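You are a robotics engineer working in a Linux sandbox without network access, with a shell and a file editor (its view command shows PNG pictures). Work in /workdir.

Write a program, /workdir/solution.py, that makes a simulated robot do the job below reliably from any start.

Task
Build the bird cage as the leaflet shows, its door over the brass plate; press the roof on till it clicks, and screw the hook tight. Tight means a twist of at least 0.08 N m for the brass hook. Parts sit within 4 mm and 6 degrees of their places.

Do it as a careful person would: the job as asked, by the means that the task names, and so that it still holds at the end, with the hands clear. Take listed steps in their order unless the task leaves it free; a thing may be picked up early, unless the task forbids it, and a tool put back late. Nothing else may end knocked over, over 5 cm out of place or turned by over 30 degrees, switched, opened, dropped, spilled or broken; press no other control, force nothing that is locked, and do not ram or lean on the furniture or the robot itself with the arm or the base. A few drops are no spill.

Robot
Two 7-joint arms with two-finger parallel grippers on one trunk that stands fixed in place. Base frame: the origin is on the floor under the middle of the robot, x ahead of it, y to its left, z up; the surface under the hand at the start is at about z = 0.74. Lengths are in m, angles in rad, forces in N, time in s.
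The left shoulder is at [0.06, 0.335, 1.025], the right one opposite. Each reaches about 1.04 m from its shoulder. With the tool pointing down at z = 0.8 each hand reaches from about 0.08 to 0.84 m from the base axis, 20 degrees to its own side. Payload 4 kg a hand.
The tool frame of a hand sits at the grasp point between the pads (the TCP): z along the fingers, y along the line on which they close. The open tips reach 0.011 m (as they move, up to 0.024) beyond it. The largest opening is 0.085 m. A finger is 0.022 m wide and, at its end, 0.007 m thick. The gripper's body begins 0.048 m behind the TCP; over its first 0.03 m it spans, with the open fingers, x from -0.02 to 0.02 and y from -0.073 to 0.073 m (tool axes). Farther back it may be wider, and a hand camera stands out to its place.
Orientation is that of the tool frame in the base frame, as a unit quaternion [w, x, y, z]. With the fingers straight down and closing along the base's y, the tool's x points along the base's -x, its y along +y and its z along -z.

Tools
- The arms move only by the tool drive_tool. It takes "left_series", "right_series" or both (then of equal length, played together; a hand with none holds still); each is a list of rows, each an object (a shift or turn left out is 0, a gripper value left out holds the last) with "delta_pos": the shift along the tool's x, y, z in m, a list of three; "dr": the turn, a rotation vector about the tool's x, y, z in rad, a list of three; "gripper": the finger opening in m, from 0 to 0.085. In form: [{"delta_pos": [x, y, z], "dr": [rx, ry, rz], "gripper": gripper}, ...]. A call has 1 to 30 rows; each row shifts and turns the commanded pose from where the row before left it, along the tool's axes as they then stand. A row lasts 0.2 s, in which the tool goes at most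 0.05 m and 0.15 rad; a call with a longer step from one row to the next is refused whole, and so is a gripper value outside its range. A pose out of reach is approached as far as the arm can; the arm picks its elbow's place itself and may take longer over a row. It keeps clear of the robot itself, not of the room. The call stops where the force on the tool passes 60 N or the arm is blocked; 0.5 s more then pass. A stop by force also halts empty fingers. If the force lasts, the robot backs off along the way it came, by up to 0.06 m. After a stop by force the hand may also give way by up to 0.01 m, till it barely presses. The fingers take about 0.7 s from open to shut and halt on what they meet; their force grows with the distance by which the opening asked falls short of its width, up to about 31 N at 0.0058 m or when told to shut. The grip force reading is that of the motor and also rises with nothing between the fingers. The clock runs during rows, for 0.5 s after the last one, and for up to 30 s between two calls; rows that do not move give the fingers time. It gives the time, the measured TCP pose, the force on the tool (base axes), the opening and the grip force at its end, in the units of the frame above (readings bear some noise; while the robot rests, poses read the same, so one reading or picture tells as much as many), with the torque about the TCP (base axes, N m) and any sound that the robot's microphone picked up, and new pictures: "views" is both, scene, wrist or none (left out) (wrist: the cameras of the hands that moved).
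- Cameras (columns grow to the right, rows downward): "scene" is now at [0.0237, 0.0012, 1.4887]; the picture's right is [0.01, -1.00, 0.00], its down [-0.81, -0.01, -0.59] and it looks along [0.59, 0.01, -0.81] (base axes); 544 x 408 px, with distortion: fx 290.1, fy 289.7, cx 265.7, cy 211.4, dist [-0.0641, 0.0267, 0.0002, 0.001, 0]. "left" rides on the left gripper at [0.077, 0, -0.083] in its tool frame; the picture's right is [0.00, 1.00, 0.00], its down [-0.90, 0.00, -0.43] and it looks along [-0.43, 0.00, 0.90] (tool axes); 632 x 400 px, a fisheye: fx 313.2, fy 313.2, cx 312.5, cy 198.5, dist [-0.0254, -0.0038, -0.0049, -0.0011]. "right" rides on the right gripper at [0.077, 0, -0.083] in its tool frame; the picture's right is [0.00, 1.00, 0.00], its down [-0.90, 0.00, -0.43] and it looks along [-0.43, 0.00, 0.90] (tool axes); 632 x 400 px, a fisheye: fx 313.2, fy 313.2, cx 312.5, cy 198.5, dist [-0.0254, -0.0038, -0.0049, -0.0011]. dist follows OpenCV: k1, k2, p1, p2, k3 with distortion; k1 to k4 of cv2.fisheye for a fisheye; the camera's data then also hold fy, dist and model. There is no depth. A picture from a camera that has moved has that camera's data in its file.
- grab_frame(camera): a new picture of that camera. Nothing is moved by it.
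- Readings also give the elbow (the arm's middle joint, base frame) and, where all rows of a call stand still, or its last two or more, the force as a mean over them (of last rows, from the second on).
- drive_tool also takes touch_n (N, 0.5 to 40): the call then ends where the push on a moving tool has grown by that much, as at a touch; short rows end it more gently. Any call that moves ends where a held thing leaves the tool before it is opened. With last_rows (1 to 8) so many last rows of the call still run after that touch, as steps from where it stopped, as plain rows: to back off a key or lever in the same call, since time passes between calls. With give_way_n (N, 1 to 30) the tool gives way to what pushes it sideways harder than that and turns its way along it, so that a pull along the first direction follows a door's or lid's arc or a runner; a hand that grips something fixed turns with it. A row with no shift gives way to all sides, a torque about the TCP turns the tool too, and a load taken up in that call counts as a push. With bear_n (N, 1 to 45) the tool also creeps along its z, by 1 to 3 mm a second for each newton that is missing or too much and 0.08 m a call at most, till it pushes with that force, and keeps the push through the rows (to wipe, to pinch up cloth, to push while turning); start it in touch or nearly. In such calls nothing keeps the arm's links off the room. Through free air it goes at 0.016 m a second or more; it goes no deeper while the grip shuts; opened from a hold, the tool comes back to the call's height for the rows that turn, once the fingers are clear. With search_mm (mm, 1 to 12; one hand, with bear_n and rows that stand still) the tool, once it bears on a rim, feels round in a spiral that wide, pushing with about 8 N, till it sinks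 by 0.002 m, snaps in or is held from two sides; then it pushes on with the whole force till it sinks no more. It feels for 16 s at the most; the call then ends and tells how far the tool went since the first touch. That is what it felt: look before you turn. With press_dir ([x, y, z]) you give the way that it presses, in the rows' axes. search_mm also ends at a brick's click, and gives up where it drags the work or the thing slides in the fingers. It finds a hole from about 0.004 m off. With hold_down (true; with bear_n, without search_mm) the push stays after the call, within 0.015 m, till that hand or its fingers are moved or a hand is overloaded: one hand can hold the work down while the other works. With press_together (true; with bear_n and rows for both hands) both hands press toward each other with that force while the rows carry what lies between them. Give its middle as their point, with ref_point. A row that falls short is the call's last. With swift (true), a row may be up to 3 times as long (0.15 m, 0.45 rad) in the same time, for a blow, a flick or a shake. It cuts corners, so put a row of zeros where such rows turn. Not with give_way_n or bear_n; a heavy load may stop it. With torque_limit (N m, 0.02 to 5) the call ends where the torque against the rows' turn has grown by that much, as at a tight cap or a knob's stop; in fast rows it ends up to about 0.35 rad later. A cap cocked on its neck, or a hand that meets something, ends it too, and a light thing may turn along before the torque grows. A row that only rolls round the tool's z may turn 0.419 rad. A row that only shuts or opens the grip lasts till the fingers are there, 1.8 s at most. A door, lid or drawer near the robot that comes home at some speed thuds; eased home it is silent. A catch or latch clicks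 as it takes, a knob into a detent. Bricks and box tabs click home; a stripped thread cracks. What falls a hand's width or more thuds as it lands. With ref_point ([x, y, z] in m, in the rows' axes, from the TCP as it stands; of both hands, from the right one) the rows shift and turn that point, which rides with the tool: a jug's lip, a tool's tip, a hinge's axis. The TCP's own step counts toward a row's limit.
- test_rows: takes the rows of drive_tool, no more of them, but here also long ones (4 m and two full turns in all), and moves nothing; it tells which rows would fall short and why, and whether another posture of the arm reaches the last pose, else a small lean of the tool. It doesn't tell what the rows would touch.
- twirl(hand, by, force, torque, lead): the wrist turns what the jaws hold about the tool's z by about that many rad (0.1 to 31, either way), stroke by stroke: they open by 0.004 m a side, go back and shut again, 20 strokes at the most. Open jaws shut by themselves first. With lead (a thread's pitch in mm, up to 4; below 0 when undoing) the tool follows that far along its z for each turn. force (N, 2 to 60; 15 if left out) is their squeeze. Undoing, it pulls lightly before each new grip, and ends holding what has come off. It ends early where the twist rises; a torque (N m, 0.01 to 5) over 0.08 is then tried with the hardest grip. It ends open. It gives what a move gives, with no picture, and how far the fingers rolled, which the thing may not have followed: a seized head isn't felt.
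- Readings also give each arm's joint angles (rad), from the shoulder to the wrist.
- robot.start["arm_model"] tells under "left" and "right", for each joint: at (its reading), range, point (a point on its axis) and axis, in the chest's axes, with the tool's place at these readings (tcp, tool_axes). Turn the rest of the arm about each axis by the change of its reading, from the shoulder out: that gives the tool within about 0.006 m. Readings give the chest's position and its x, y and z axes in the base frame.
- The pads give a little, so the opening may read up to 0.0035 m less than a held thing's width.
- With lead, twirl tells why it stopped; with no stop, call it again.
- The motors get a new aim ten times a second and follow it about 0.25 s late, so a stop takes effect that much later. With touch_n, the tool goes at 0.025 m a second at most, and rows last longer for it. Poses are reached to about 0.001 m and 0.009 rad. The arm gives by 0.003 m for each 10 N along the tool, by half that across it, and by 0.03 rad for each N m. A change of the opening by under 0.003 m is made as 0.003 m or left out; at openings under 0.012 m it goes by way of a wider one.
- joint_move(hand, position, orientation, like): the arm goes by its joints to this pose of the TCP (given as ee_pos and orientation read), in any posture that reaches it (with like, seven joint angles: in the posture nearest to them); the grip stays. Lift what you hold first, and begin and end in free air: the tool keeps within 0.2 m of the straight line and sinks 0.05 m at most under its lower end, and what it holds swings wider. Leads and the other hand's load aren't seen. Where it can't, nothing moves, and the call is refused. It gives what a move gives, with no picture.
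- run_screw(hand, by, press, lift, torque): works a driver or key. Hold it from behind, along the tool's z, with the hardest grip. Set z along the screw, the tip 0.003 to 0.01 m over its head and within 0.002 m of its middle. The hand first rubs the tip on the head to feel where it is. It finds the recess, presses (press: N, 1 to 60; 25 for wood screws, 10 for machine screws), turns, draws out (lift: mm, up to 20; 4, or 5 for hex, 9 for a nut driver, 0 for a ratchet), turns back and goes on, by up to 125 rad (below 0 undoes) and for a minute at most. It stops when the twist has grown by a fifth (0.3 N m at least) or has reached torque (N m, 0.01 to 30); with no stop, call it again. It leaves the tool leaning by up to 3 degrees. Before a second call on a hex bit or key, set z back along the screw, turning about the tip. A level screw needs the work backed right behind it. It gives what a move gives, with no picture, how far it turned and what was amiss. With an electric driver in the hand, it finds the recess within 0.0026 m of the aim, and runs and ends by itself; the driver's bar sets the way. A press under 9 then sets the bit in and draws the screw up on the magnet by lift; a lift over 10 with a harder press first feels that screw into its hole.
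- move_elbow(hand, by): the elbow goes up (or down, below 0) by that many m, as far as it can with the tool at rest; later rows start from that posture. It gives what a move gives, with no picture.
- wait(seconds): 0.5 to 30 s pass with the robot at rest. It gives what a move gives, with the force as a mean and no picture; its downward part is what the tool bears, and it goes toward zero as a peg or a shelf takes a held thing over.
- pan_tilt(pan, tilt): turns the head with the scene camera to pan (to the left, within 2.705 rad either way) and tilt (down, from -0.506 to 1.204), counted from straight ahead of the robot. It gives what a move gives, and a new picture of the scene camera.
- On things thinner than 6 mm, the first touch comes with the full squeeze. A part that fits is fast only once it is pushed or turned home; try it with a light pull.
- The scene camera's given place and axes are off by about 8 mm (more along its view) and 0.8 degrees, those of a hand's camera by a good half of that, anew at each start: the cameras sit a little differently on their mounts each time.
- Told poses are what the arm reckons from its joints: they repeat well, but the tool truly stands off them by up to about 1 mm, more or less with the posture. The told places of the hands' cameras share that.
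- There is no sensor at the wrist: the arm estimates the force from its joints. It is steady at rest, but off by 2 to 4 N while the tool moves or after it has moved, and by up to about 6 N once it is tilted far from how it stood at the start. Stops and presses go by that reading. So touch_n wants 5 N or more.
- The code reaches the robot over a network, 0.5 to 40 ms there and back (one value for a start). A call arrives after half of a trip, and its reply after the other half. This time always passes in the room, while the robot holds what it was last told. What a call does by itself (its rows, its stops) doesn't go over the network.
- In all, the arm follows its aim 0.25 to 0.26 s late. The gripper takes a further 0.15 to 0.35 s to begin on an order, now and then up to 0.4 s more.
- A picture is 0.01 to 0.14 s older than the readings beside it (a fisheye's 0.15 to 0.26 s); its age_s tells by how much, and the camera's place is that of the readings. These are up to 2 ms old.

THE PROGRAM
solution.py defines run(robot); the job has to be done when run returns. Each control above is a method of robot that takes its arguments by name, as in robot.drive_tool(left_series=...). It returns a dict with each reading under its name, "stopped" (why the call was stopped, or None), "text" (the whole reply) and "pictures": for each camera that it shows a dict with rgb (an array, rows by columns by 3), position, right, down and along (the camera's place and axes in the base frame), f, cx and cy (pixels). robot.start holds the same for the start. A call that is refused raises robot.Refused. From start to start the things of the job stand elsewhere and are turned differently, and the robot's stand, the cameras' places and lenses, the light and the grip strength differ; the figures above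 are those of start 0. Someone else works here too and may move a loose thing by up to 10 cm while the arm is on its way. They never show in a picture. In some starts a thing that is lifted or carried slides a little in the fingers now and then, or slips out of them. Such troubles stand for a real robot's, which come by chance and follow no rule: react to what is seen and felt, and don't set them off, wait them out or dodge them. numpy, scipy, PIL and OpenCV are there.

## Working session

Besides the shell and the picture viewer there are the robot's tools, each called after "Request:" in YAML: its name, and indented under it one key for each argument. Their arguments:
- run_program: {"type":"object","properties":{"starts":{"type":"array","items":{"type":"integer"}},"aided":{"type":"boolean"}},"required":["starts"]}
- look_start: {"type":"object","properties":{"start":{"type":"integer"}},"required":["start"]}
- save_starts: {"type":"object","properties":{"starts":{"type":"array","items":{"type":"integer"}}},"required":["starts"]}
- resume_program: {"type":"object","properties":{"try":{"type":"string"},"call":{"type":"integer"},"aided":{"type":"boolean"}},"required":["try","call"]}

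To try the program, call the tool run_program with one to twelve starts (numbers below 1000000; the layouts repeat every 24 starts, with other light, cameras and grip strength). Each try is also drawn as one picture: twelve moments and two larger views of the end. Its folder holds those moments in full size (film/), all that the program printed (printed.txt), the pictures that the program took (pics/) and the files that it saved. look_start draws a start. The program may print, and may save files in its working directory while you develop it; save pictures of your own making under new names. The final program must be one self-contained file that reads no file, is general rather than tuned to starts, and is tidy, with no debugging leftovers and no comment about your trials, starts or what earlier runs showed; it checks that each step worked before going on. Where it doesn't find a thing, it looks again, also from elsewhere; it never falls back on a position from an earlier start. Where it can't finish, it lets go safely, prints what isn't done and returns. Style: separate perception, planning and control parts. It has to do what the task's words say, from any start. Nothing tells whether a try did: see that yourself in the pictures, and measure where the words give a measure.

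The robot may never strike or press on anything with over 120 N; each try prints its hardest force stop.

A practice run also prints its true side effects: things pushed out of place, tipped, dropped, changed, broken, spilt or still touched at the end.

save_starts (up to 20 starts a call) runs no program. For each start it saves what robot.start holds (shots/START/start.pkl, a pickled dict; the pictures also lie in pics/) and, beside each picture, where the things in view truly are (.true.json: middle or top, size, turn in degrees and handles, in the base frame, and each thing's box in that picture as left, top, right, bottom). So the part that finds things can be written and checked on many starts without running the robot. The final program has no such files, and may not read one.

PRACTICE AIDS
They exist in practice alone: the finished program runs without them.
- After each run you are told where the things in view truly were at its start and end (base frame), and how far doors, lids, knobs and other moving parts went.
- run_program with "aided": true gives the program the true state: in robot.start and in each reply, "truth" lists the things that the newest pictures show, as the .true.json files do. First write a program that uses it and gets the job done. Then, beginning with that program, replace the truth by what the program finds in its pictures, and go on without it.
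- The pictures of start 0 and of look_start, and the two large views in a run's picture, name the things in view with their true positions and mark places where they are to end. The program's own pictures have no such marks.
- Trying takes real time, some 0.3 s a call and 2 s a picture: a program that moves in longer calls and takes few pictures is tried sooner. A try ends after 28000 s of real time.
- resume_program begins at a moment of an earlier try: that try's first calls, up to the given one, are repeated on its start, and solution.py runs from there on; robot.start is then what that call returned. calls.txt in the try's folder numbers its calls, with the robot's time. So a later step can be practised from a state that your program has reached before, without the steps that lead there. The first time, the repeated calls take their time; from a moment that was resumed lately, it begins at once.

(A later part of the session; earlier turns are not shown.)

```bash
cd /workdir; cat src/70_crew.py src/60_arm.py
```

```text
# ======================================================================================
# Control: both arms at the table
# ======================================================================================

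# Rounds of places (x, y on the hand's own side, camera's elevation and distance) from which the table is searched.
OVERVIEWS = [[(0.52, 0.28, 85, 0.40), (0.70, 0.25, 78, 0.44)],
             [(0.52, 0.13, 85, 0.42), (0.58, 0.38, 88, 0.42)],
             [(0.46, 0.22, 90, 0.38), (0.64, 0.16, 75, 0.42)]]
# Azimuth, elevation and roll of the views of the frame on which the left camera is calibrated.
FRAME_VIEWS = [(-10, 55, 180), (-75, 55, 135), (-35, 65, 0)]
# How a hand looks at the place where something fell.
SEARCH_VIEWS = [View(0, 85, 0.33), View(-60, 55, 0.3), View(0, 45, 0.3), View(60, 55, 0.3)]


class Crew:
    """The two arms and what they have seen."""

    def __init__(self, robot):
        self.rig = Rig(robot)
        self.arms = {side: Arm(self.rig, side) for side in SIGN}
        self.scene = Scene()

    def other(self, arm):
        return self.arms["left" if arm.side == "right" else "right"]

    def arm_for(self, thing):
        return self.arms["left" if thing.pose[1, 3] > self.scene.frame.pose[1, 3] else "right"]

    def clear_hands(self):
        """Lifts both hands and brings in one that stands over or beyond the railing."""
        for arm in self.arms.values():
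            if abs(arm.aim[1, 3]) > 0.45:
                arm.move(at_height(shift(x=0.25 - arm.aim[0, 3]) @ arm.aim, 1.2))
                if arm.aim[2, 3] < 1.17 or arm.move(shift(y=0.36 * SIGN[arm.side] - arm.aim[1, 3]) @ arm.aim):
                    raise Trouble(f"the {arm.side} hand cannot pass over the railing")
            elif arm.aim[2, 3] < 1.08:
                arm.move(at_height(arm.aim, 1.08))

    def rise(self, arm):
        """Takes an empty hand out of a tight spot and above all that stands on the table."""
        if arm.way_back is not None:
            arm.move(arm.way_back, 0.015)
            arm.way_back = None
        top = max(thing.shape.bounds(thing.pose)[1][2] for thing in self.scene.scenery())
        height = np.clip(top + 0.09, TRAVEL_Z, TRAVEL_Z + 0.09)
        if arm.aim[2, 3] < TRAVEL_Z - 5 * MM:
            arm.move(lofted(arm.side, arm.aim))
        if arm.aim[2, 3] < height - 0.02:
            arm.move(drawn_in(arm.side, at_height(arm.aim, height)))

    def park(self, *arms):
        for arm in arms or sorted(self.arms.values(), key=lambda arm: arm.way_back is None):
            rest = shift(0.33, 0.38 * SIGN[arm.side], 1.14) @ turn("x", 180)
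            if gap(arm.aim, rest)[0] > 0.01:
                self.rise(arm)
                arm.travel(rest)

    def take_view(self, arm, target, wish, loads=(), bodies=()):
        """Brings a hand's camera to look at target, clear of the loads and bodies that the other arm will have.

        Returns the arc that it can look from; it may be empty.
        """
        self.rise(arm)
        views = plan_views(arm.side, target, wish, [*self.scene.things, *loads], [self.other(arm).body, *bodies])
        for way, arc, joints in itertools.islice(views, 8):
            try:
                arm.travel(way[0], joints)
            except Trouble:
                continue
            arm.way_back = way[1]
            arm.follow(path_through(way + arc[:1]), opening=Arm.WIDE)
            return arc
        return []

    def tour(self, views):
        """Takes pictures with each hand in turn; views gives the poses for a side's sign."""
        pictures = []
        self.park()
        for arm in self.arms.values():
            arm.grip(Arm.WIDE)
            for view in views(SIGN[arm.side]):
                arm.travel(lofted(arm.side, view))
                pictures.append(arm.look())
            self.park(arm)
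        return pictures

    def overviews(self):
        """Yields pictures of the table, each time with more of them."""
        pictures = []
        for spots in OVERVIEWS:
            pictures += self.tour(lambda sign: [viewpoint((x, sign * y, TABLE_Z + 0.02), 0, elevation, distance)
                                                for x, y, elevation, distance in spots])
            yield pictures

    def survey(self):
        """Finds the frame, calibrates the hand cameras on it and finds all else."""
        scene = self.scene
        for pictures in self.overviews():
            scene.calibrate_on_pads(pictures)
            if not scene.find(scene.frame, pictures):
                continue
            middle = scene.frame.pose[:3, 3] + (0, 0, 0.08)
            views = self.tour(lambda sign: [viewpoint(middle, sign * azimuth, elevation, 0.36, sign * roll)
                                            for azimuth, elevation, roll in FRAME_VIEWS])
            scene.face_plate(pictures + views)
            if not scene.calibrate_on_frame(views):
                raise Trouble("the cameras could not be calibrated on the frame")
            if scene.take_stock(pictures):
                self.look_around()
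            return
        raise Trouble("the cage frame is not found")

    def look_around(self):
        """Finds everything anew, looking from more places till all is seen."""
        for pictures in self.overviews():
            missing = self.scene.take_stock(pictures)
            if not missing:
                return
        raise Trouble("not found: " + ", ".join(thing.name for thing in missing))

    def find_again(self, thing):
        """Finds everything anew after some trouble with a thing, which may have been moved or have fallen."""
        scene = self.scene
        for attempt, pictures in enumerate(self.overviews()):
            if thing in scene.fallen:
                scene.lose(thing)
            missing = scene.take_stock(pictures)
            if scene.frame in missing:
                continue
            if thing not in missing:
                return
            if attempt and thing not in scene.holders:
                scene.lose(thing)
            if thing in scene.fallen and self.find_fallen(thing, pictures):
                return
        raise Setback(f"the {thing.name} is not found")

    def find_fallen(self, part, overviews):
        """Looks closely at where a part fell, and then at where it seems to lie. Returns whether it was found."""
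        spot = np.r_[self.scene.fallen[part][:2, 3], TABLE_Z + 0.04]
        for _ in range(2):
            sure = self.scene.find_fallen(part, overviews + self.look_about(spot))
            looked_at, spot = spot, apply(part.pose, part.shape.middle)
            if np.linalg.norm(spot - looked_at) < 0.12:
                break
        return sure

    def look_about(self, spot):
        """Pictures of a spot from all sides that the hands can reach."""
        pictures = []
        self.park()
        for arm in self.arms.values():
            for wish in SEARCH_VIEWS:
                if spot[1] * SIGN[arm.side] > -0.27 and self.take_view(arm, spot, wish):
                    pictures.append(arm.look())
            self.park(arm)
        return pictures

    def locate(self, arm, thing, play):
        if not self.scene.relocate(thing, [arm.look()], play):
            raise Trouble(f"the {thing.name} is not where it was")

    def grasp(self, arm, part, grips, grip, joints):
        """Closes the fingers on a part, looking at it twice on the way."""
        def tool():
            return trued(part.pose) @ grip

        self.park(self.other(arm))
        self.rise(arm)
        arm.travel(lofted(arm.side, tool()), joints)
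        arm.grip(grips.opening)
        self.locate(arm, part, ROUGH)
        arm.move(raised(tool() @ shift(z=-BACK_OFF), 0.01))
        self.locate(arm, part, FINE)
        part.pose = trued(part.pose)
        self.close_on(arm, part, grips, grip)

    @staticmethod
    def close_on(arm, part, grips, grip):
        tool = part.pose @ grip
        arm.way_back = tool @ shift(z=-BACK_OFF)
        if arm.move(arm.way_back) or (arm.move(tool, 0.005, touch_n=9) and gap(arm.pose, tool)[0] > 3 * MM):
            raise Trouble(f"the hand met something on its way to the {part.name}")
        if abs(arm.grip(0) - grips.width) > min(2.5 * MM, grips.width / 2):
            arm.grip(grips.opening)
            raise Trouble(f"the fingers did not close on the {part.name}")
        arm.way_back = None

    @staticmethod
    def let_go(arm, opening, back=BACK_OFF):
        arm.grip(opening)
        arm.move(arm.aim @ shift(z=-back), 0.01)


# ======================================================================================
# Control: the arms
# ======================================================================================

class Trouble(Exception):
    """Something did not go as planned."""


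class Setback(Trouble):
    """A trouble that another try would not mend."""


class Rig:
    """The robot, its newest readings and a count of the clicks heard."""

    def __init__(self, robot):
        self.robot = robot
        self.readings = dict(robot.start)
        self.clicks = 0

    def call(self, control, tries=1, **arguments):
        """More than one try helps where the robot has to search for a way."""
        try:
            reply = getattr(self.robot, control)(**arguments)
        except self.robot.Refused as refusal:
            if tries > 1:
                return self.call(control, tries - 1, **arguments)
            raise Trouble(f"the robot refused {control}: {refusal}") from refusal
        self.readings.update(reply)
        self.clicks += bool(re.search(r"heard:.*(snap|click)", reply["text"]))
        return reply


class Arm:
    """One arm and its load, whose pose it keeps up to date."""
    WIDE = 0.085

    def __init__(self, rig, side):
        self.rig, self.side = rig, side
        self.camera = Camera(side)
        self.aim = self.pose        # the pose last commanded
        self.lag = np.eye(4)        # from the pose reached to the pose commanded, on average
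        self.way_back = None        # the pose through which it leaves a tight spot
        self.load = None
        self.hold = None            # the load's pose in the tool frame
        self.load_width = None

    def reading(self, name):
        return np.array(self.rig.readings[f"{self.side}_{name}"])

    @property
    def pose(self):
        pose = shift(*self.reading("ee_pos"))
        pose[:3, :3] = Rotation.from_quat(np.roll(self.reading("orientation"), -1)).as_matrix()
        return pose

    @property
    def opening(self):
        return float(self.reading("gripper_width"))

    @property
    def push(self):
        """The force with which the tool bears down."""
        return self.reading("contact_force")[2]

    @property
    def hand(self):
        return Thing("hand", hand_shape(round(self.opening, 3)), self.pose)

    @property
    def body(self):
        return body(self.side, self.pose, self.reading("elbow"))

    def carry(self, load):
        """Notes that the fingers hold this thing, as it is now thought to stand."""
        self.load, self.hold, self.load_width = load, inverse(self.pose) @ load.pose, self.opening

    def command(self, control, **arguments):
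        reply = self.rig.call(control, **arguments)
        if "out of reach" in reply["text"]:
            reply["stopped"] = reply["stopped"] or "out of reach"
        if reply["stopped"]:
            self.aim = self.pose
        if self.load:
            self.load.pose = self.pose @ self.hold
            if "left the tool" in reply["text"] or self.opening < self.load_width / 2:
                lost, self.load = self.load, None
                raise Trouble(f"the {lost.name} slipped out of the fingers")
        return reply

    def play(self, rows, **options):
        return self.command("drive_tool", **{f"{self.side}_series": rows}, **options)["stopped"]

    def follow(self, path, opening=None, **options):
        """Drives through the poses, one to a row. Returns why it stopped, or None."""
        for first in range(0, len(path), 30):
            rows = []
            for pose in path[first:first + 30]:
                step = untwist(inverse(self.aim) @ pose)
                step = np.r_[step[:3].round(4), step[3:].round(3)]      # as finely as the robot takes them
                self.aim = self.aim @ twist(step)
                rows.append({"delta_pos": step[:3].tolist(), "dr": step[3:].tolist()})
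            if opening is not None:
                rows[0]["gripper"] = float(opening)
            stopped = self.play(rows, **options)
            if stopped:
                return stopped
        return None

    def move(self, goal, step=0.04, angle=7.0, **options):
        return self.follow(line_path(self.aim, goal, step, angle), **options)

    def bring(self, place, step, angle=7.0, long_way=False, **options):
        """Moves the load to this place. Returns why it stopped, or None.

        Each move misses its aim a little by chance, so only the average miss is made up for.
        The arm ignores changes of under a millimetre, so the way ends in a short stroke from above.
        """
        self.lag = blend(self.lag, inverse(self.pose) @ self.aim, 0.2)
        goal = place @ inverse(self.hold) @ self.lag
        way = line_path(self.aim, raised(goal, 3 * MM), step, angle, long_way)
        return self.follow(way + line_path(way[-1], goal, 0.0016), **options)

    def sink(self, z, step, force):
        """Lowers the load to this height. Returns whether it touched something first."""
        top = self.aim
        touched = bool(self.move(raised(top, z - self.load.pose[2, 3]), step, touch_n=force))
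        if touched:
            self.aim = at_height(top, self.pose[2, 3])
        return touched

    def feel(self, force, width):
        """Bears down and feels round for the load to sink in, then eases off."""
        down = (-UP @ self.aim[:3, :3]).tolist()
        self.play([{}] * 5, bear_n=force, search_mm=width, press_dir=down)
        self.play([{}] * 4, bear_n=1, press_dir=down)
        self.aim = self.pose

    def travel(self, goal, joints=None):
        """Goes by the joints, so that it arrives in a chosen posture."""
        joints = posture(self.side, goal).joints if joints is None else joints
        if joints is None:
            raise Trouble(f"the {self.side} arm cannot reach its next pose")
        quaternion = np.roll(Rotation.from_matrix(goal[:3, :3]).as_quat(), 1)
        stopped = self.command("joint_move", tries=3, hand=self.side, position=goal[:3, 3].tolist(),
                               orientation=quaternion.tolist(), like=joints.tolist())["stopped"]
        self.aim, self.lag = self.pose if stopped else goal, np.eye(4)
        if gap(self.pose, goal)[0] > 10 * MM:
            raise Trouble(f"the {self.side} arm was stopped on its way: {stopped}")

    def grip(self, opening):
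        self.load = None
        self.play([{"gripper": float(opening)}])
        return self.opening

    def twirl(self, by, torque, lead):
        """Screws on what is between the jaws. Returns how far it turned, and whether the torque was reached."""
        reply = self.command("twirl", hand=self.side, by=by, force=15, torque=torque, lead=lead)
        self.aim = self.pose
        return abs(float(reply["fingers rolled"])), "rose to the torque" in (reply["stopped"] or "")

    def look(self):
        self.command("wait", seconds=0.5)
        reply = self.rig.call("grab_frame", camera=self.side)
        return Picture(reply["pictures"][self.side], self.camera, self.opening)

    def look_along(self, arc):
        """Takes a picture at each end of an arc of poses, and comes back to its first one."""
        pictures = [self.look() for _ in arc[:1]]
        if len(arc) > 1:
            self.follow(path_through(arc))
            pictures.append(self.look())
            self.follow(path_through(arc[::-1]))
        return pictures
```

```bash
cd /workdir; cat src/30_scene.py; cat dev/debug.py
```

```text
# ======================================================================================
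# Perception: the things on the table
# ======================================================================================

ROUGH = spread(7, 7, 0, 0, 0, 4)
FINE = spread(2, 2, 0, 0, 0, 1.2)
LOOSE = spread(1.5, 1.5, 1.5, 1.2, 1.2, 1.2)        # more play than this marks a way in which a part can slip
POOR_FIT, GOOD_FIT, SURE_FIT = 0.25, 0.4, 0.6      # shares of a thing's edges that are found
# Guesses at a part's slide in the fingers: how far down (mm), the widening of its play, the reach of the
# search (pixels) and the support needed.
SLIDES = [(0, 1, 14, POOR_FIT), (0, 2.5, 22, GOOD_FIT), (7, 2, 18, GOOD_FIT), (15, 2, 18, GOOD_FIT)]

# The yaws at which each shape is sought, counted from its last one.
YAWS = {FRAME: range(-44, 45, 4), PAN: range(-45, 45, 5), ROOF: range(-44, 45, 4), RACK: range(-180, 180, 4),
        PERCH_HOLDER: range(-90, 90, 5), DOOR_HOLDER: range(-180, 180, 6), CUP: [0]}


def arm_errors(pictures):
    return {picture: ARM_ERROR for picture in pictures}


def nearest(pictures, pose, count):
    return sorted(pictures, key=lambda picture: np.linalg.norm((picture.view - pose)[:2, 3]))[:count]


class Scene:
    """All things of the job, as last seen."""

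    def __init__(self):
        self.frame = Thing("cage frame", FRAME)
        self.pan = Thing("floor pan", PAN)
        self.rack = Thing("grille rack", RACK)
        self.front = Thing("front grille", FRONT_GRILLE)
        self.sides = [Thing(f"{which} side grille", SIDE_GRILLE) for which in ("first", "second")]
        self.back = Thing("back grille", BACK_GRILLE)
        self.cups = [Thing(f"{which} seed cup", CUP) for which in ("first", "second")]
        self.perch = Thing("perch", PERCH)
        self.perch_holder = Thing("perch holder", PERCH_HOLDER)
        self.door = Thing("sliding door", DOOR)
        self.door_holder = Thing("door holder", DOOR_HOLDER)
        self.roof = Thing("roof", ROOF)
        self.hook = Thing("hook", HOOK)
        self.table = Thing("table", TABLE, np.eye(4))
        self.grilles = [self.front, *self.sides, self.back]
        self.things = [self.frame, self.pan, self.roof, self.rack, *self.grilles, self.perch_holder, self.perch,
                       self.door_holder, self.door, self.hook, *self.cups]
        # The holder that each part comes in, and its place there.
        self.homes = {self.perch: (self.perch_holder, shift(z=0.032)),
                      self.door: (self.door_holder, shift(-0.025, 0, SHELF)),
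                      self.hook: (self.door_holder, shift(0.045, 0, SHELF) @ turn("z", 90)),
                      **{grille: (self.rack, shift(0, slot, SHELF)) for grille, slot in zip(self.grilles, SLOTS)}}
        for part, (_, place) in self.homes.items():
            part.pose = NOWHERE @ place
        self.fallen = {}        # the parts that may lie any way up, and the poses from which they fell
        # The parts that each holder has in it, and how far they may shift there.
        self.holders = {self.frame: [], self.rack: list(self.grilles), self.perch_holder: [self.perch],
                        self.door_holder: [self.door, self.hook]}
        self.slack = {self.frame: spread(1, 1, 0, 0, 0, 1), self.rack: spread(4, 0.6, 0, 1.2, 0, 0.3),
                      self.perch_holder: spread(4, 0.7, 0, 0, 0, 0.5), self.door_holder: spread(2, 1, 0, 1.5, 0, 2)}

    def company(self, thing):
        """The thing with its holder and all else that is in that holder, the holder first."""
        for holder, parts in self.holders.items():
            if thing is holder or thing in parts:
                return [holder, *parts]
        return [thing]

    def take_out(self, part):
        """Notes that a part is on its own, at a known pose."""
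        self.fallen.pop(part, None)
        for parts in self.holders.values():
            if part in parts:
                parts.remove(part)

    def put_in(self, part, holder):
        self.take_out(part)
        if holder is not part:
            self.holders[holder].append(part)

    def lose(self, part):
        """Notes that a part has to be searched for, any way up."""
        start = self.fallen.get(part, part.pose)
        self.take_out(part)
        self.fallen[part], part.pose = start, NOWHERE

    def scenery(self, without=()):
        return [thing for thing in self.things + [self.table] if thing not in without]

    def adjust(self, members, pictures, play, enough=GOOD_FIT):
        """Refits things that stand together. Returns whether they were seen there."""
        group = Group(members, levelled(members[0].pose))
        fit = Fit(pictures, [group], self.scenery(members), {group: play, **arm_errors(pictures)}).search().refine()
        seen = fit.best_support(group) > enough
        if seen:
            group.commit()
        return seen

    def settle(self, holder, pictures):
        """Refits a holder's parts one by one, then the holder. Returns those of them that were seen."""
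        plays = {**{part: self.slack[holder] for part in self.holders[holder]}, holder: FINE}
        return [thing for thing, play in plays.items() if self.adjust([thing], pictures, play)]

    def relocate(self, thing, pictures, play):
        """Refits a thing near where it was; one in a holder with that holder first. Returns whether it was seen."""
        members = self.company(thing)
        if len(members) == 1:
            return self.adjust(members, pictures, play)
        return self.adjust(members, pictures, play, POOR_FIT) and thing in self.settle(members[0], pictures)

    def upright_places(self, thing, pictures, count):
        members = self.company(thing)
        yaws = np.add(YAWS[thing.shape], yaw_of(thing.pose))
        places = Chart(pictures, self.scenery(members)).places(Group(members, thing.pose).shape, yaws)
        return list(itertools.islice(places, count))

    def find(self, thing, pictures):
        """Searches the table for a thing, with all that it holds. Returns those of them that were found."""
        members = self.company(thing)
        group, scenery = Group(members, thing.pose), self.scenery(members)
        best, found = SURE_FIT if len(members) == 1 else GOOD_FIT, None
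        for group.pose in [thing.pose] + self.upright_places(thing, pictures, 5):
            near = nearest(pictures, group.pose, 2)
            fit = Fit(near, [group], scenery, {group: ROUGH, **arm_errors(near)}).search().refine()
            if fit.support(group) > best and thing.shape.room_among(group.pose, scenery) > -4 * MM:
                best, found = fit.support(group), (group.pose, near)
        if found is None:
            return []
        group.pose, near = found
        group.commit()
        return members if len(members) == 1 or thing is self.frame else self.settle(thing, near)

    def find_fallen(self, part, pictures):
        """Puts a part that may lie any way up at the pose that suits the pictures best. Returns whether that is sure."""
        shape, scenery = part.shape, self.scenery([part])

        def refit(pose, play, count):
            part.pose = pose
            group = Group([part], pose @ shift(*shape.middle))
            near = nearest(pictures, group.pose, count)
            fit = Fit(near, [group], scenery, {group: play, **arm_errors(near)}).search().refine()
            group.commit()
            sunk = min(shape.room_among(part.pose, scenery), 0)
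            # A grille looks much alike from both sides, but it seldom spins round as it falls.
            spun = part in self.grilles and part.pose[:3, 0] @ self.fallen[part][:3, 0] < 0
            return fit.surplus(group) * math.exp(-(sunk / 0.008) ** 2 - 0.2 * spun), part.pose

        part.pose = NOWHERE
        poses = [pose for pose in Strays(shape, pictures, scenery).places() if shape is not PAN or tilt_of(pose) < 90]
        if part in self.homes:
            poses.append(self.homes[part][0].pose @ self.homes[part][1])
        else:
            poses += self.upright_places(part, pictures, 3)
        swing = min(1 + 5 * MM / np.linalg.norm(shape.middle - shape.low) / DEG, 12)
        for play, count in ((spread(4, 4, 4, swing, swing, swing), 4), (spread(2, 2, 2, 3, 3, 3), 8)):
            merits, poses = zip(*sorted((refit(pose, play, count) for pose in poses), key=lambda pair: -pair[0])[:8])
        afloat = shape.bounds(poses[0])[0][2] - TABLE_Z
        part.pose = raised(poses[0], -afloat if afloat < 4 * MM else 0)
        if shape is PERCH:
            part.pose = part.pose @ turn("x", math.atan2(-part.pose[2, 1], part.pose[2, 2]) / DEG)
        in_rack = inverse(self.rack.pose) @ part.pose
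        if part in self.grilles and tilt_of(in_rack) < 6 and (abs(in_rack[:3, 3] - (0, 0, SHELF)) < (0.03, 0.1, 0.005)).all():
            self.put_in(part, self.rack)
        return merits[0] > 3.5

    def take_stock(self, pictures):
        """Finds everything anew. Returns the things that are not seen."""
        seen = []
        for thing in self.things:
            if thing is self.company(thing)[0] and thing.shape in YAWS and thing not in self.fallen:
                seen += self.find(thing, pictures)
        return [thing for thing in self.things if thing not in seen]

    def face_plate(self, pictures):
        """Turns the frame's pose so that its brass plate lies where the most brass is seen."""
        def brass(pose, picture):
            pixels, inside = picture.project(apply(pose, PLATE))
            return np.mean(inside * likeness(picture.tones(picture.sample(pixels[None]))[0], COLOURS[MATERIAL["brass"]]))

        self.frame.pose = max((self.frame.pose @ turn("z", yaw) for yaw in QUARTERS),
                              key=lambda pose: sum(brass(pose, picture) ** 2 for picture in pictures))

    @staticmethod
    def calibrate_on_pads(pictures):
        """Fits the hand cameras' mounting errors to the finger pads."""
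        for camera in {picture.camera: None for picture in pictures}:
            own = [picture for picture in pictures if picture.camera is camera]
            camera.pose = np.eye(4)
            Fit(own, [], [], {camera: MOUNT_ERROR}, fingers=True).search(40).search(24).search(10).refine()

    def calibrate_on_frame(self, pictures):
        """Fits the mounting errors to the pads and the frame at once. Returns whether all pictures agree."""
        Fit(pictures, [self.frame], self.scenery(), {self.frame: ROUGH}).search().refine()
        free = {self.frame: ROUGH, **{picture.camera: MOUNT_ERROR for picture in pictures}, **arm_errors(pictures)}
        fit = Fit(pictures, [self.frame], self.scenery(), free, fingers=True).refine((3, 2, 1.5)).refine()
        return all(fit.support(self.frame, picture) > GOOD_FIT for picture in pictures)

    def refit_cage(self, pictures, hands):
        """Refits the frame, which may slide, and moves its parts along. Returns whether it was seen."""
        cage = Group(self.company(self.frame), self.frame.pose)
        free = {self.frame: FINE, **arm_errors(pictures)}
        seen = Fit(pictures, [self.frame], self.scenery() + hands, free).search().refine().best_support(self.frame)
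        if seen > POOR_FIT:
            cage.pose = self.frame.pose
        cage.commit()
        return seen > POOR_FIT

    def sight(self, part, pivot, play, pictures, hands, receivers=None):
        """Fits a part that may have moved about pivot. Returns whether it was seen.

        With receivers (the parts that it goes into, with their play) it is fitted against the cage.
        """
        held = Group([part], pivot)
        cage = {} if receivers is None else {self.frame: 0 * FINE, **receivers}
        best, found = -1, None
        for sag, widening, reach, enough in SLIDES:
            held.pose = raised(pivot, -sag * MM)
            free = {held: play * np.where(play > LOOSE, widening, 1), **arm_errors(pictures), **cage}
            fit = Fit(pictures, [held, *cage], self.scenery([part]) + hands, free).search(reach).refine()
            if fit.best_support(held) > enough and fit.support(held) > best + 0.07:
                best, found = fit.support(held), held.pose
            if best > 0.7:
                break
        if found is not None:
            held.pose = found
            held.commit()
        return found is not None




# ---------------------------------------------------------------- development only
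import pickle, time, sys, traceback
np.set_printoptions(suppress=True, precision=2, linewidth=200)
_log = open('log.txt', 'w')
def log(*a): print(*a, file=_log, flush=True)
def mmdeg(T): return untwist(T) / spread(1, 1, 1, 1, 1, 1)
def xyzyaw(T): return 'None' if T is None else '(%.4f %.4f %.4f y%.2f t%.2f)' % (*T[:3, 3], yaw_of(T), tilt_of(T))
_KN = {'time', 'chest position', 'chest axes', 'head pan, tilt', 'truth'}
DEV = {'calls': 0, 'pics': 0, 'truth': {}, 'tag': '', 'things': None}
_call = Rig.call
def _dev_call(self, control, tries=1, **a):
    DEV['calls'] += 1
    try: r = _call(self, control, **a)
    except Trouble as e: log('   REFUSED', e, {k: np.round(v, 3) for k, v in a.items() if k in ('position', 'orientation', 'like')}); r = e
    if isinstance(r, Trouble):
        if tries > 1: return _dev_call(self, control, tries - 1, **a)
        raise r
    extra = [l for l in r['text'].split('\n') if l.split(':')[0] not in _KN and not l.startswith(('left_', 'right_', 'picture')) and 'joints allow' not in l]
    if control == 'grab_frame':
        cam = a['camera']; d = dict(r['pictures'][cam]); d['cam'] = cam; d['truth'] = r.get('truth'); d['tag'] = DEV['tag']
        d['state'] = {k: v for k, v in self.readings.items() if k not in ('pictures', 'arm_model', 'truth')}
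        if DEV['things']: d['things'] = {t.name: t.pose for t in DEV['things']}
        name = 'p%03d' % DEV['pics']; DEV['pics'] += 1; DEV['last'] = d
        pickle.dump(d, open(name + '.pkl', 'wb')); log('  #%d' % DEV['calls'], name, cam, DEV['tag'])
    elif control != 'wait':
        for h in ('left', 'right'):
            if a.get('hand') == h or h + '_series' in a:
                opts = {k: v for k, v in a.items() if k not in ('hand', 'position', 'orientation', 'like') and 'series' not in k}
                log('  #%d' % DEV['calls'], h[0], control[:5], len(a.get(h + '_series', [])), opts or '', r[h + '_ee_pos'], 'F', r[h + '_contact_force'], r[h + '_torque'], 'w', r[h + '_gripper_width'],
                    'q', np.array(r[h + '_joint angles']), 'ey %.2f' % r[h + '_elbow'][1], 't', r['time'])
    if extra and control != 'grab_frame': log('      >>', ' | '.join(extra)[:400])
    return r
Rig.call = _dev_call
def snap(arm, tag):
    DEV['tag'] = tag; p = arm.look(); DEV['tag'] = ''; return p
def _wrap(cls, name, before=None, after=None):
    f = getattr(cls, name)
    def g(self, *a, **k):
        if before: before(self, *a, **k)
        t = time.process_time(); r = f(self, *a, **k)
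        if after: after(self, r, time.process_time() - t, *a, **k)
        return r
    setattr(cls, name, g)
def _fit_done(fit, r, t, *a, **k):
    if DEV.get('quiet'): return
    out = []
    for item, six in zip(fit.free, (fit.state * fit.scale).reshape(-1, 6)):
        if not isinstance(item, Picture): out.append('%s %s' % (item.name, np.round(six / spread(1, 1, 1, 1, 1, 1), 1)))
    sup = ' '.join('%s:' % th.name + '/'.join('%.2f' % fit.support(th, p) for p in fit.pictures) for th in fit.targets)
    log('     FIT', sup, '|', ' '.join(out), 'n', sum(len(t.points) for t in fit.traces))
    ims = []
    for P in fit.pictures:
        im = P.data['rgb']; im = np.clip(im * min(2.0, 110 / np.median(im)), 0, 255).astype(np.uint8); im = cv2.resize(im, None, fx=2, fy=2, interpolation=cv2.INTER_CUBIC)
        for tr, f in zip(fit.traces, fit.found):
            if tr.picture is P:
                for p, ok in zip((P.project(apply(tr.thing.pose, tr.points))[0] + .5) * 2 - .5, f): cv2.circle(im, (int(p[0] * 16), int(p[1] * 16)), 16, (0, 255, 0) if ok else (255, 0, 0), -1, cv2.LINE_AA, 4)
        ims.append(im[::-1, ::-1] if P.data['down'][2] > 0 else im)
    DEV['fits'] = DEV.get('fits', 0) + 1
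    if len({i.shape for i in ims}) == 1: cv2.imwrite('f%03d_p%03d.jpg' % (DEV['fits'], DEV['pics'] - 1), np.vstack(ims)[:, :, ::-1])
_wrap(Fit, 'refine', after=_fit_done)
for _n in ('run', 'lift', 'take_over', 'carry_over', 'insert', 'put_back', 'check'):
    _wrap(Handling, _n, before=lambda self, *a, _n=_n, **k: (log('==', _n, self.part.name, '%s cost %.1f %s' % (self.arm.side, self.plan.cost, 'RELAY' if self.plan.relay else '') if _n == 'run' else ''), DEV.update(tag=_n + ' ' + self.part.name)))
_wrap(Job, 'install', before=lambda self, step: dump(self))
_wrap(Job, 'drag_rack', before=lambda self, *a: (log('== drag', xyzyaw(self.scene.rack.pose)), DEV.update(tag='drag')), after=lambda self, r, t, *a: log('     DRAGGED', r, xyzyaw(self.scene.rack.pose)))
_wrap(Crew, 'look_around', before=lambda self, *a: (log('== look_around'), DEV.update(tag='around')))
_wrap(Crew, 'find_again', before=lambda self, *a: (dump(DEV['job']), log('== find_again'), DEV.update(tag='again')))
_wrap(Crew, 'look_about', before=lambda self, *a: (log('== look_about', *a), DEV.update(tag='about')))
_wrap(Scene, 'find_fallen', before=lambda *a: DEV.update(quiet=True), after=lambda self, r, t, thing, pics: (DEV.update(quiet=False), log('     FALLEN', thing.name, r, apply(thing.pose, thing.shape.middle).round(3).tolist(), xyzyaw(thing.pose), self.company(thing)[0].name, '%.1fs' % t)))
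_wrap(Scene, 'find', before=lambda *a: DEV.update(quiet=True), after=lambda self, r, t, thing, pics: (DEV.update(quiet=False), log('     FIND', thing.name, len(r), xyzyaw(thing.pose), '%.1fs' % t)))
_wrap(Arm, 'bring', before=lambda self, place, step, *a, **k: log('     BRING', np.round(mmdeg(inverse(place) @ self.load.pose), 2)) if step < 0.01 else 0)
_wrap(Handling, 'sight', after=lambda self, r, t, *a, **k: log('     HOLD', np.round(mmdeg(self.arm.hold @ self.plan.grip), 1), '%.1fs' % t))
_wrap(Route, 'end_cost', after=lambda self, r, t, *a: log('     ENDCOST %.1f' % r) if DEV['tag'].startswith('carry_over') else 0)
_wrap(Handling, 'lower', after=lambda self, r, t, *a, **k: log('     LOWERED', r, np.round(mmdeg(inverse(self.goal()) @ self.part.pose), 2)))
_wrap(Handling, 'check', after=lambda self, r, t, place: log('     CHECK', self.part.name, np.round(mmdeg(inverse(place()) @ self.part.pose), 2), xyzyaw(self.part.pose)))
_wrap(Job, '__init__', after=lambda self, r, t, robot: DEV.update(things=self.scene.things, job=self))
def _trouble(self, *a): Exception.__init__(self, *a); log('TROUBLE', *a, '#%d' % DEV['calls'])
Trouble.__init__ = _trouble
def dump(job):
    s = job.scene
    st = {'poses': {t.name: t.pose for t in s.things}, 'holders': {h.name: [p.name for p in ps] for h, ps in s.holders.items()}, 'cams': {k: a.camera.pose for k, a in job.crew.arms.items()},
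          'grey': {k: a.camera.grey for k, a in job.crew.arms.items()}, 'back': {k: a.way_back for k, a in job.crew.arms.items()}, 'fallen': {t.name: p for t, p in s.fallen.items()}, 'rack_home': job.rack_home, 'left': len(job.steps)}
    pickle.dump(st, open('state_%03d.pkl' % DEV['calls'], 'wb'))
def restore(job, st):
    s = job.scene; by = {t.name: t for t in s.things}; A = lambda p: None if p is None else np.array(p)
    for n, p in st['poses'].items(): by[n].pose = A(p)
    s.holders = {by[h]: [by[p] for p in ps] for h, ps in st['holders'].items()}
    for k, p in st['cams'].items(): job.crew.arms[k].camera.pose = A(p); job.crew.arms[k].way_back = A(st['back'][k]); job.crew.arms[k].camera.grey = np.array(st['grey'][k], np.float32)
    s.fallen = {by[n]: A(p) for n, p in st.get('fallen', {}).items()}
    job.rack_home = A(st['rack_home']); job.steps = job.steps[len(job.steps) - st['left']:]
```

```bash
cd /workdir; cat src/20_vision.py
```

```text
# ======================================================================================
# Perception: pictures, and the fitting of shapes to their edges
# ======================================================================================

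# The hand camera as told, in the tool frame.
MOUNT = shift(0.0772, 0, -0.0832) @ turn("y", -25.45) @ turn("z", 90)


def spread(*mm_and_degrees):
    """How far a pose may be off, along and about its own x, y and z; 0 holds it fixed."""
    return np.array(mm_and_degrees, float) * [MM, MM, MM, DEG, DEG, DEG]


ARM_ERROR = spread(0.7, 0.7, 0.7, 0.12, 0.12, 0.12)
MOUNT_ERROR = spread(3.5, 3.5, 6.5, 0.4, 0.4, 0.4)
NOWHERE = shift(z=-20)      # the pose of what has not been found: out of every sight and way


class Thing:
    """A shape at a pose."""

    def __init__(self, name, shape, pose=NOWHERE):
        self.name, self.shape, self.pose = name, shape, pose


class Group(Thing):
    """Things that are fitted as one body, about a pose of its own."""

    def __init__(self, members, pose):
        self.members = {member: inverse(pose) @ member.pose for member in members}
        solids = [solid._replace(pose=place @ solid.pose)
                  for member, place in self.members.items() for solid in member.shape.solids]
        super().__init__(members[0].name, Shape(solids, members[0].shape.spacing), pose)

    def commit(self):
        for member, place in self.members.items():
            member.pose = self.pose @ place


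class Camera:
    """What is learnt about one camera: its mounting error and its colour cast."""

    def __init__(self, name):
        self.name = name
        self.pose = np.eye(4)
        self.grey = None


class Picture:
    """One picture. Its pose is the error of the arm that carried the camera."""

    def __init__(self, data, camera, opening):
        self.data, self.camera = data, camera
        self.rgb = data["rgb"].astype(np.float32)
        u, _, vt = np.linalg.svd(np.array([data["right"], data["down"], data["along"]]).T)
        self.told = shift(*data["position"])
        self.told[:3, :3] = u @ vt
        self.pose = np.eye(4)
        self.pads = hand_shape(round(opening, 4))

    @property
    def carrier(self):
        return self.told @ self.pose

    @property
    def tool(self):
        return self.carrier @ inverse(MOUNT)

    @property
    def view(self):
        return self.carrier @ self.camera.pose

    def _bent(self, angle):
        """The fisheye lens: how far from the picture's middle an angle of sight falls, in focal lengths."""
        k, square = self.data["dist"], np.minimum(angle, 1.2) ** 2
        return angle * (1 + square * (k[0] + square * (k[1] + square * (k[2] + square * k[3]))))

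    def project(self, points):
        """Pixel positions of points, and which of them lie in the picture."""
        x, y, z = np.moveaxis(apply(inverse(self.view), points), -1, 0)
        data, radius = self.data, np.hypot(x, y) + 1e-12
        angle = np.arctan2(radius, z)
        scale = self._bent(angle) / radius
        pixels = np.stack([data["f"] * x * scale + data["cx"], data["fy"] * y * scale + data["cy"]], -1)
        height, width = self.rgb.shape[:2]
        inside = (angle < 1.02) & (pixels > 3).all(-1) & (pixels < (width - 4, height - 4)).all(-1)
        return pixels, inside

    def rays(self, step):
        """The direction of sight of every step-th pixel, as rows by columns."""
        data = self.data
        v, u = np.mgrid[:self.rgb.shape[0]:step, :self.rgb.shape[1]:step]
        flat = np.dstack([(u - data["cx"]) / data["f"], (v - data["cy"]) / data["fy"]])
        angles = np.linspace(0, 1.2, 100)
        angle = np.interp(np.linalg.norm(flat, axis=2, keepdims=True), self._bent(angles), angles)
        return np.dstack([unit(flat) * np.sin(angle), np.cos(angle)]) @ self.view[:3, :3].T

    def sample(self, pixels):
        pixels = np.clip(pixels, -10, 2000).astype(np.float32)
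        return cv2.remap(self.rgb, pixels, None, cv2.INTER_CUBIC, borderMode=cv2.BORDER_REPLICATE)

    def tones(self, colours):
        """Colours in the terms of MATERIALS. A camera's first picture, a view of the whole table, sets its grey."""
        if self.camera.grey is None:
            self.camera.grey = self._table_grey()
        return raw_tones(colours) - self.camera.grey

    def _table_grey(self):
        x, y = np.meshgrid(np.arange(0.44, 1.0, 0.006), np.arange(-0.58, 0.54, 0.006))
        pixels, inside = self.project(np.dstack([x, y, np.full_like(x, TABLE_Z)]))
        tones = raw_tones(self.sample(pixels))[inside]
        grey = np.array([4.4, -0.15, 0.08], np.float32)
        for width in (0.3, 0.2, 0.12, 0.1):
            alike = abs(tones[:, 1:] - grey[1:]).max(1) < width
            if alike.sum() > 300:
                grey = np.median(tones[alike], 0)
        return grey


def raw_tones(colours):
    r, g, b = np.moveaxis(np.log(np.maximum(colours, 0) + 6), -1, 0)
    return np.stack([0.3 * r + 0.55 * g + 0.15 * b, r - b, g - r], -1)


def likeness(tones, colours):
    """0 to 1: how well tones agree with rows of COLOURS. In shadow, colours say less."""
    off = (tones - colours[..., :3]) / colours[..., 3:]
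    shade = np.maximum(-off[..., 0], 0)
    return np.exp(-0.5 * ((off[..., 0] + 0.6 * shade) ** 2 + (off[..., 1:] ** 2).sum(-1) / (1 + 0.7 * shade ** 2)))


def first_hits(things, eye, rays):
    """Depth, material and face normal of what each ray meets first."""
    depth = np.full(len(rays), 10.0)
    material = np.full(len(rays), MATERIAL["unknown"])
    normal = np.zeros((len(rays), 3))
    for thing in things:
        shape = thing.shape
        start, ways = apply(inverse(thing.pose), eye), rays @ thing.pose[:3, :3] + 1e-12
        a, b = (shape.low - start) / ways, (shape.high - start) / ways
        entry = np.maximum(np.minimum(a, b).max(1), 0)
        near = np.flatnonzero((entry < np.maximum(a, b).min(1)) & (entry < depth))
        if len(near):
            distance, solid, face = shape.cast(start, ways[near])
            hit = distance < depth[near]
            depth[near[hit]] = distance[hit]
            material[near[hit]] = shape.materials[solid[hit]]
            normal[near[hit]] = face[hit] @ thing.pose[:3, :3].T
    return depth, material, normal


class Trace:
    """The edges of one thing that one picture should show, and the evidence across each."""
    STEP = 0.5
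    SHAPE_ERROR = 0.6 * MM

    def __init__(self, picture, thing, scenery, reach, coarse):
        self.picture, self.thing = picture, thing
        self._select(scenery)
        if len(self.points):
            self._scan(reach, np.clip(0.22 / self.distance, 1, 4)[:, None] if coarse else 1)

    def _select(self, scenery):
        picture, pose = self.picture, self.thing.pose
        eye = picture.view[:3, 3]
        local, tangent = self.thing.shape.edges(apply(inverse(pose), eye))
        points, tangent = apply(pose, local), tangent @ pose[:3, :3].T
        across = np.cross(unit(points - eye), tangent)
        keep = picture.project(points)[1] & (np.linalg.norm(across, axis=1) > 0.25)
        local, points, tangent, across = local[keep], points[keep], tangent[keep], unit(across[keep])
        distance = np.linalg.norm(points - eye, axis=1)
        steps = np.array([-1.8, -0.03, 0.03, 1.8])[:, None, None] / picture.data["f"]
        rays = unit(unit(points - eye) + steps * across).reshape(-1, 3)
        depth, material, normal = (a.reshape(4, len(points), *a.shape[1:]) for a in first_hits(scenery, eye, rays))

        def same_face(i, j):
            return (material[i] == material[j]) & (np.linalg.norm(abs(normal[i]) - abs(normal[j]), axis=1) < 0.3)

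        keep = abs(depth[1:3].min(0) - distance) < 1.5 * MM
        keep &= same_face(0, 1) & same_face(2, 3) & ~same_face(1, 2)
        keep &= (material != MATERIAL["hand"]).all(0) & (depth.min(0) > distance - 12 * MM)
        self.points, self.sides = local[keep], material[1:3, keep]
        self.tangent, self.across, self.distance = tangent[keep], across[keep], distance[keep]
        self.grain = np.clip(self.SHAPE_ERROR * picture.data["f"] / self.distance, 1, 2)       # pixels

    def _scan(self, reach, stride):
        """Looks across each edge, as far as reach times stride pixels."""
        picture, points = self.picture, apply(self.thing.pose, self.points)
        self.pixels = picture.project(points)[0]
        along = unit(picture.project(points + 1e-4 * self.tangent)[0] - self.pixels)
        normal = along[:, ::-1] * (1, -1)
        side = picture.project(points + 1e-4 * self.across)[0] - self.pixels
        normal *= np.sign((normal * side).sum(1))[:, None]
        self.normal = normal / stride
        offsets = np.arange(-reach - 2, reach + 2.01, self.STEP)
        lines = self.pixels[:, None] + offsets[:, None] * (normal * stride)[:, None]
        colours = np.mean([picture.sample(lines + k * along[:, None]) for k in (-2, -1, 0, 1, 2)], 0)
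        self.offsets = offsets[4:-4]
        slope = np.linalg.norm(colours[:, 2:] - colours[:, :-2], axis=2)
        before, slope, after = slope[:, 2:-4], slope[:, 3:-3], slope[:, 4:-2]
        peak = (slope >= before) & (slope > after)
        self.places = self.offsets + self.STEP * peak * (after - before) / (2 * (2 * slope - before - after) + 1e-6)
        tones = picture.tones(colours)
        plausible = [0.12 + likeness(tones[:, part], COLOURS[materials][:, None]) ** 0.5
                     for part, materials in zip((slice(1, -7), slice(7, -1)), self.sides)]
        contrast = (slope / (0.14 * colours[:, 4:-4].mean(2) + 6)) ** 2
        self.evidence = peak * contrast / (1 + contrast) * plausible[0] * plausible[1]

    def linearise(self):
        """Where each edge lies across its scan line now, and how that changes as it moves."""
        points = apply(self.thing.pose, self.points)
        moved = points + 1e-5 * np.vstack([np.zeros(3), np.eye(3)])[:, None]
        offsets = ((self.picture.project(moved)[0] - self.pixels) * self.normal).sum(2)
        return points, offsets[0], (offsets[1:] - offsets[0]).T / 1e-5


class Fit:
    """Adjusts the poses of things, cameras and pictures till the shapes' edges meet those seen.

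    free maps each of them to its spread; targets are the things whose edges are used.
    """
    NOISE = 1.0     # pixels; more than one edge point's error, as neighbours err alike

    def __init__(self, pictures, targets, scenery, free, fingers=False):
        self.pictures, self.targets, self.free, self.fingers = pictures, targets, free, fingers
        self.scenery = [thing for thing in scenery if thing not in targets] + targets
        self.prior = {item: item.pose for item in free}
        self.scale = np.concatenate(list(free.values()))
        self.state = np.zeros(len(self.scale))
        self.traces, self.found = [], []
        self.information = np.eye(len(self.scale))

    def _set(self, state):
        self.state = state
        for item, six in zip(self.free, (state * self.scale).reshape(-1, 6)):
            item.pose = self.prior[item] @ twist(six)

    def _trace(self, targets, reach, coarse=False):
        self.traces = []
        for picture in self.pictures:
            hand = [Thing("pads", picture.pads, picture.tool)]
            for thing in targets + (hand if self.fingers else []):
                trace = Trace(picture, thing, self.scenery + hand, reach, coarse and thing in targets)
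                if len(trace.points):
                    self.traces.append(trace)

    def _linearise(self):
        offsets, rows = [], []
        for trace in self.traces:
            picture, riding = trace.picture, trace.thing not in self.targets
            if riding:
                trace.thing.pose = picture.tool
            points, offset, gradient = trace.linearise()
            movers = {trace.thing: (trace.thing.pose, 1), picture.camera: (picture.view, -1)}
            if not riding:
                movers[picture] = (picture.carrier, -1)
            block = np.zeros((len(points), len(self.free), 6))
            for index, item in enumerate(self.free):
                if item in movers:
                    pose, sign = movers[item]
                    axes = (pose @ inverse(item.pose) @ self.prior[item])[:3, :3]
                    block[:, index] = sign * np.c_[gradient @ axes, np.cross(points - pose[:3, 3], gradient) @ axes]
            offsets.append(offset)
            rows.append(block.reshape(len(points), -1) * self.scale)
        return np.concatenate(offsets), np.vstack(rows)

    def search(self, reach=14):
        """Draws many poses from the spreads and narrows down on those with most evidence for the first target."""
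        self._trace(self.targets[:1], reach, coarse=True)
        if not self.traces:
            return self
        offsets, rows = self._linearise()
        evidence = np.vstack([trace.evidence for trace in self.traces])
        some = slice(None, None, len(rows) // 400 + 1)
        offsets, rows, evidence = offsets[some], rows[some], evidence[some]
        chance = np.random.default_rng(0)
        draws = self.state + 1.2 * chance.standard_normal((3000, len(self.state))) * (self.scale > 0)
        draws[0] = self.state
        for blur in (reach / 5, reach / 7, reach / 10, 1.0, 0.7):
            smooth = gaussian_filter1d(evidence, blur / Trace.STEP, axis=1, mode="constant")
            smooth = np.log(0.15 + smooth * 2.5 * blur / Trace.STEP)
            smooth = np.pad(smooth - smooth.mean(1, keepdims=True), ((0, 0), (1, 1)))
            bins = np.rint((offsets + (draws - self.state) @ rows.T + reach) / Trace.STEP).astype(int) + 1
            score = smooth[np.arange(len(rows)), np.clip(bins, 0, smooth.shape[1] - 1)].sum(1)
            best = draws[np.argsort(2 * (draws ** 2).sum(1) - score)[:40]]
            steps = best[chance.integers(40, size=1500)] - best[chance.integers(40, size=1500)]
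            draws = np.vstack([best, best[chance.integers(40, size=1500)] + steps * chance.random((1500, 1))])
        self._set(best[0])
        return self

    def refine(self, widths=(2.0, 1.5, 1.0)):
        """Least squares on the nearest good edges, taken from ever narrower bands."""
        for band in (widths, (0.8, 0.7, 0.6)):
            self._trace(self.targets, math.ceil(4 * band[0]))
            if not self.traces:
                break
            evidence = np.vstack([trace.evidence for trace in self.traces])
            places = np.vstack([trace.places for trace in self.traces])
            grain = np.concatenate([trace.grain for trace in self.traces])
            for width in np.repeat(band, 2):
                offsets, rows = self._linearise()
                misses = places - offsets[:, None]
                weights = evidence * np.exp(-0.5 * (misses / (width * grain[:, None])) ** 2)
                best = np.arange(len(rows)), weights.argmax(1)
                miss, weight = misses[best], weights[best] / self.NOISE ** 2
                self.information = rows.T @ (rows * weight[:, None]) + np.eye(len(self.state))
                self._set(self.state + np.linalg.solve(self.information, rows.T @ (weight * miss) - self.state))
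            hits = (abs(miss) < grain) & (evidence[best] > 0.2)
            self.found = np.split(hits, np.cumsum([len(trace.points) for trace in self.traces])[:-1])
        return self

    def _hits(self, thing, picture=None):
        hits = [found[trace.sides[0] != trace.sides[1]] for trace, found in zip(self.traces, self.found)
                if trace.thing is thing and picture in (None, trace.picture)]
        return np.concatenate(hits + [np.zeros(5, bool)])

    def support(self, thing, picture=None):
        """The share of a thing's edges against other materials that was found where it should be."""
        return self._hits(thing, picture).mean()

    def surplus(self, thing):
        """How many more of those edge points were found in a picture than chance would give."""
        return (self._hits(thing) - 0.45).sum() / len(self.pictures)

    def best_support(self, thing):
        return max(self.support(thing, picture) for picture in self.pictures)
```

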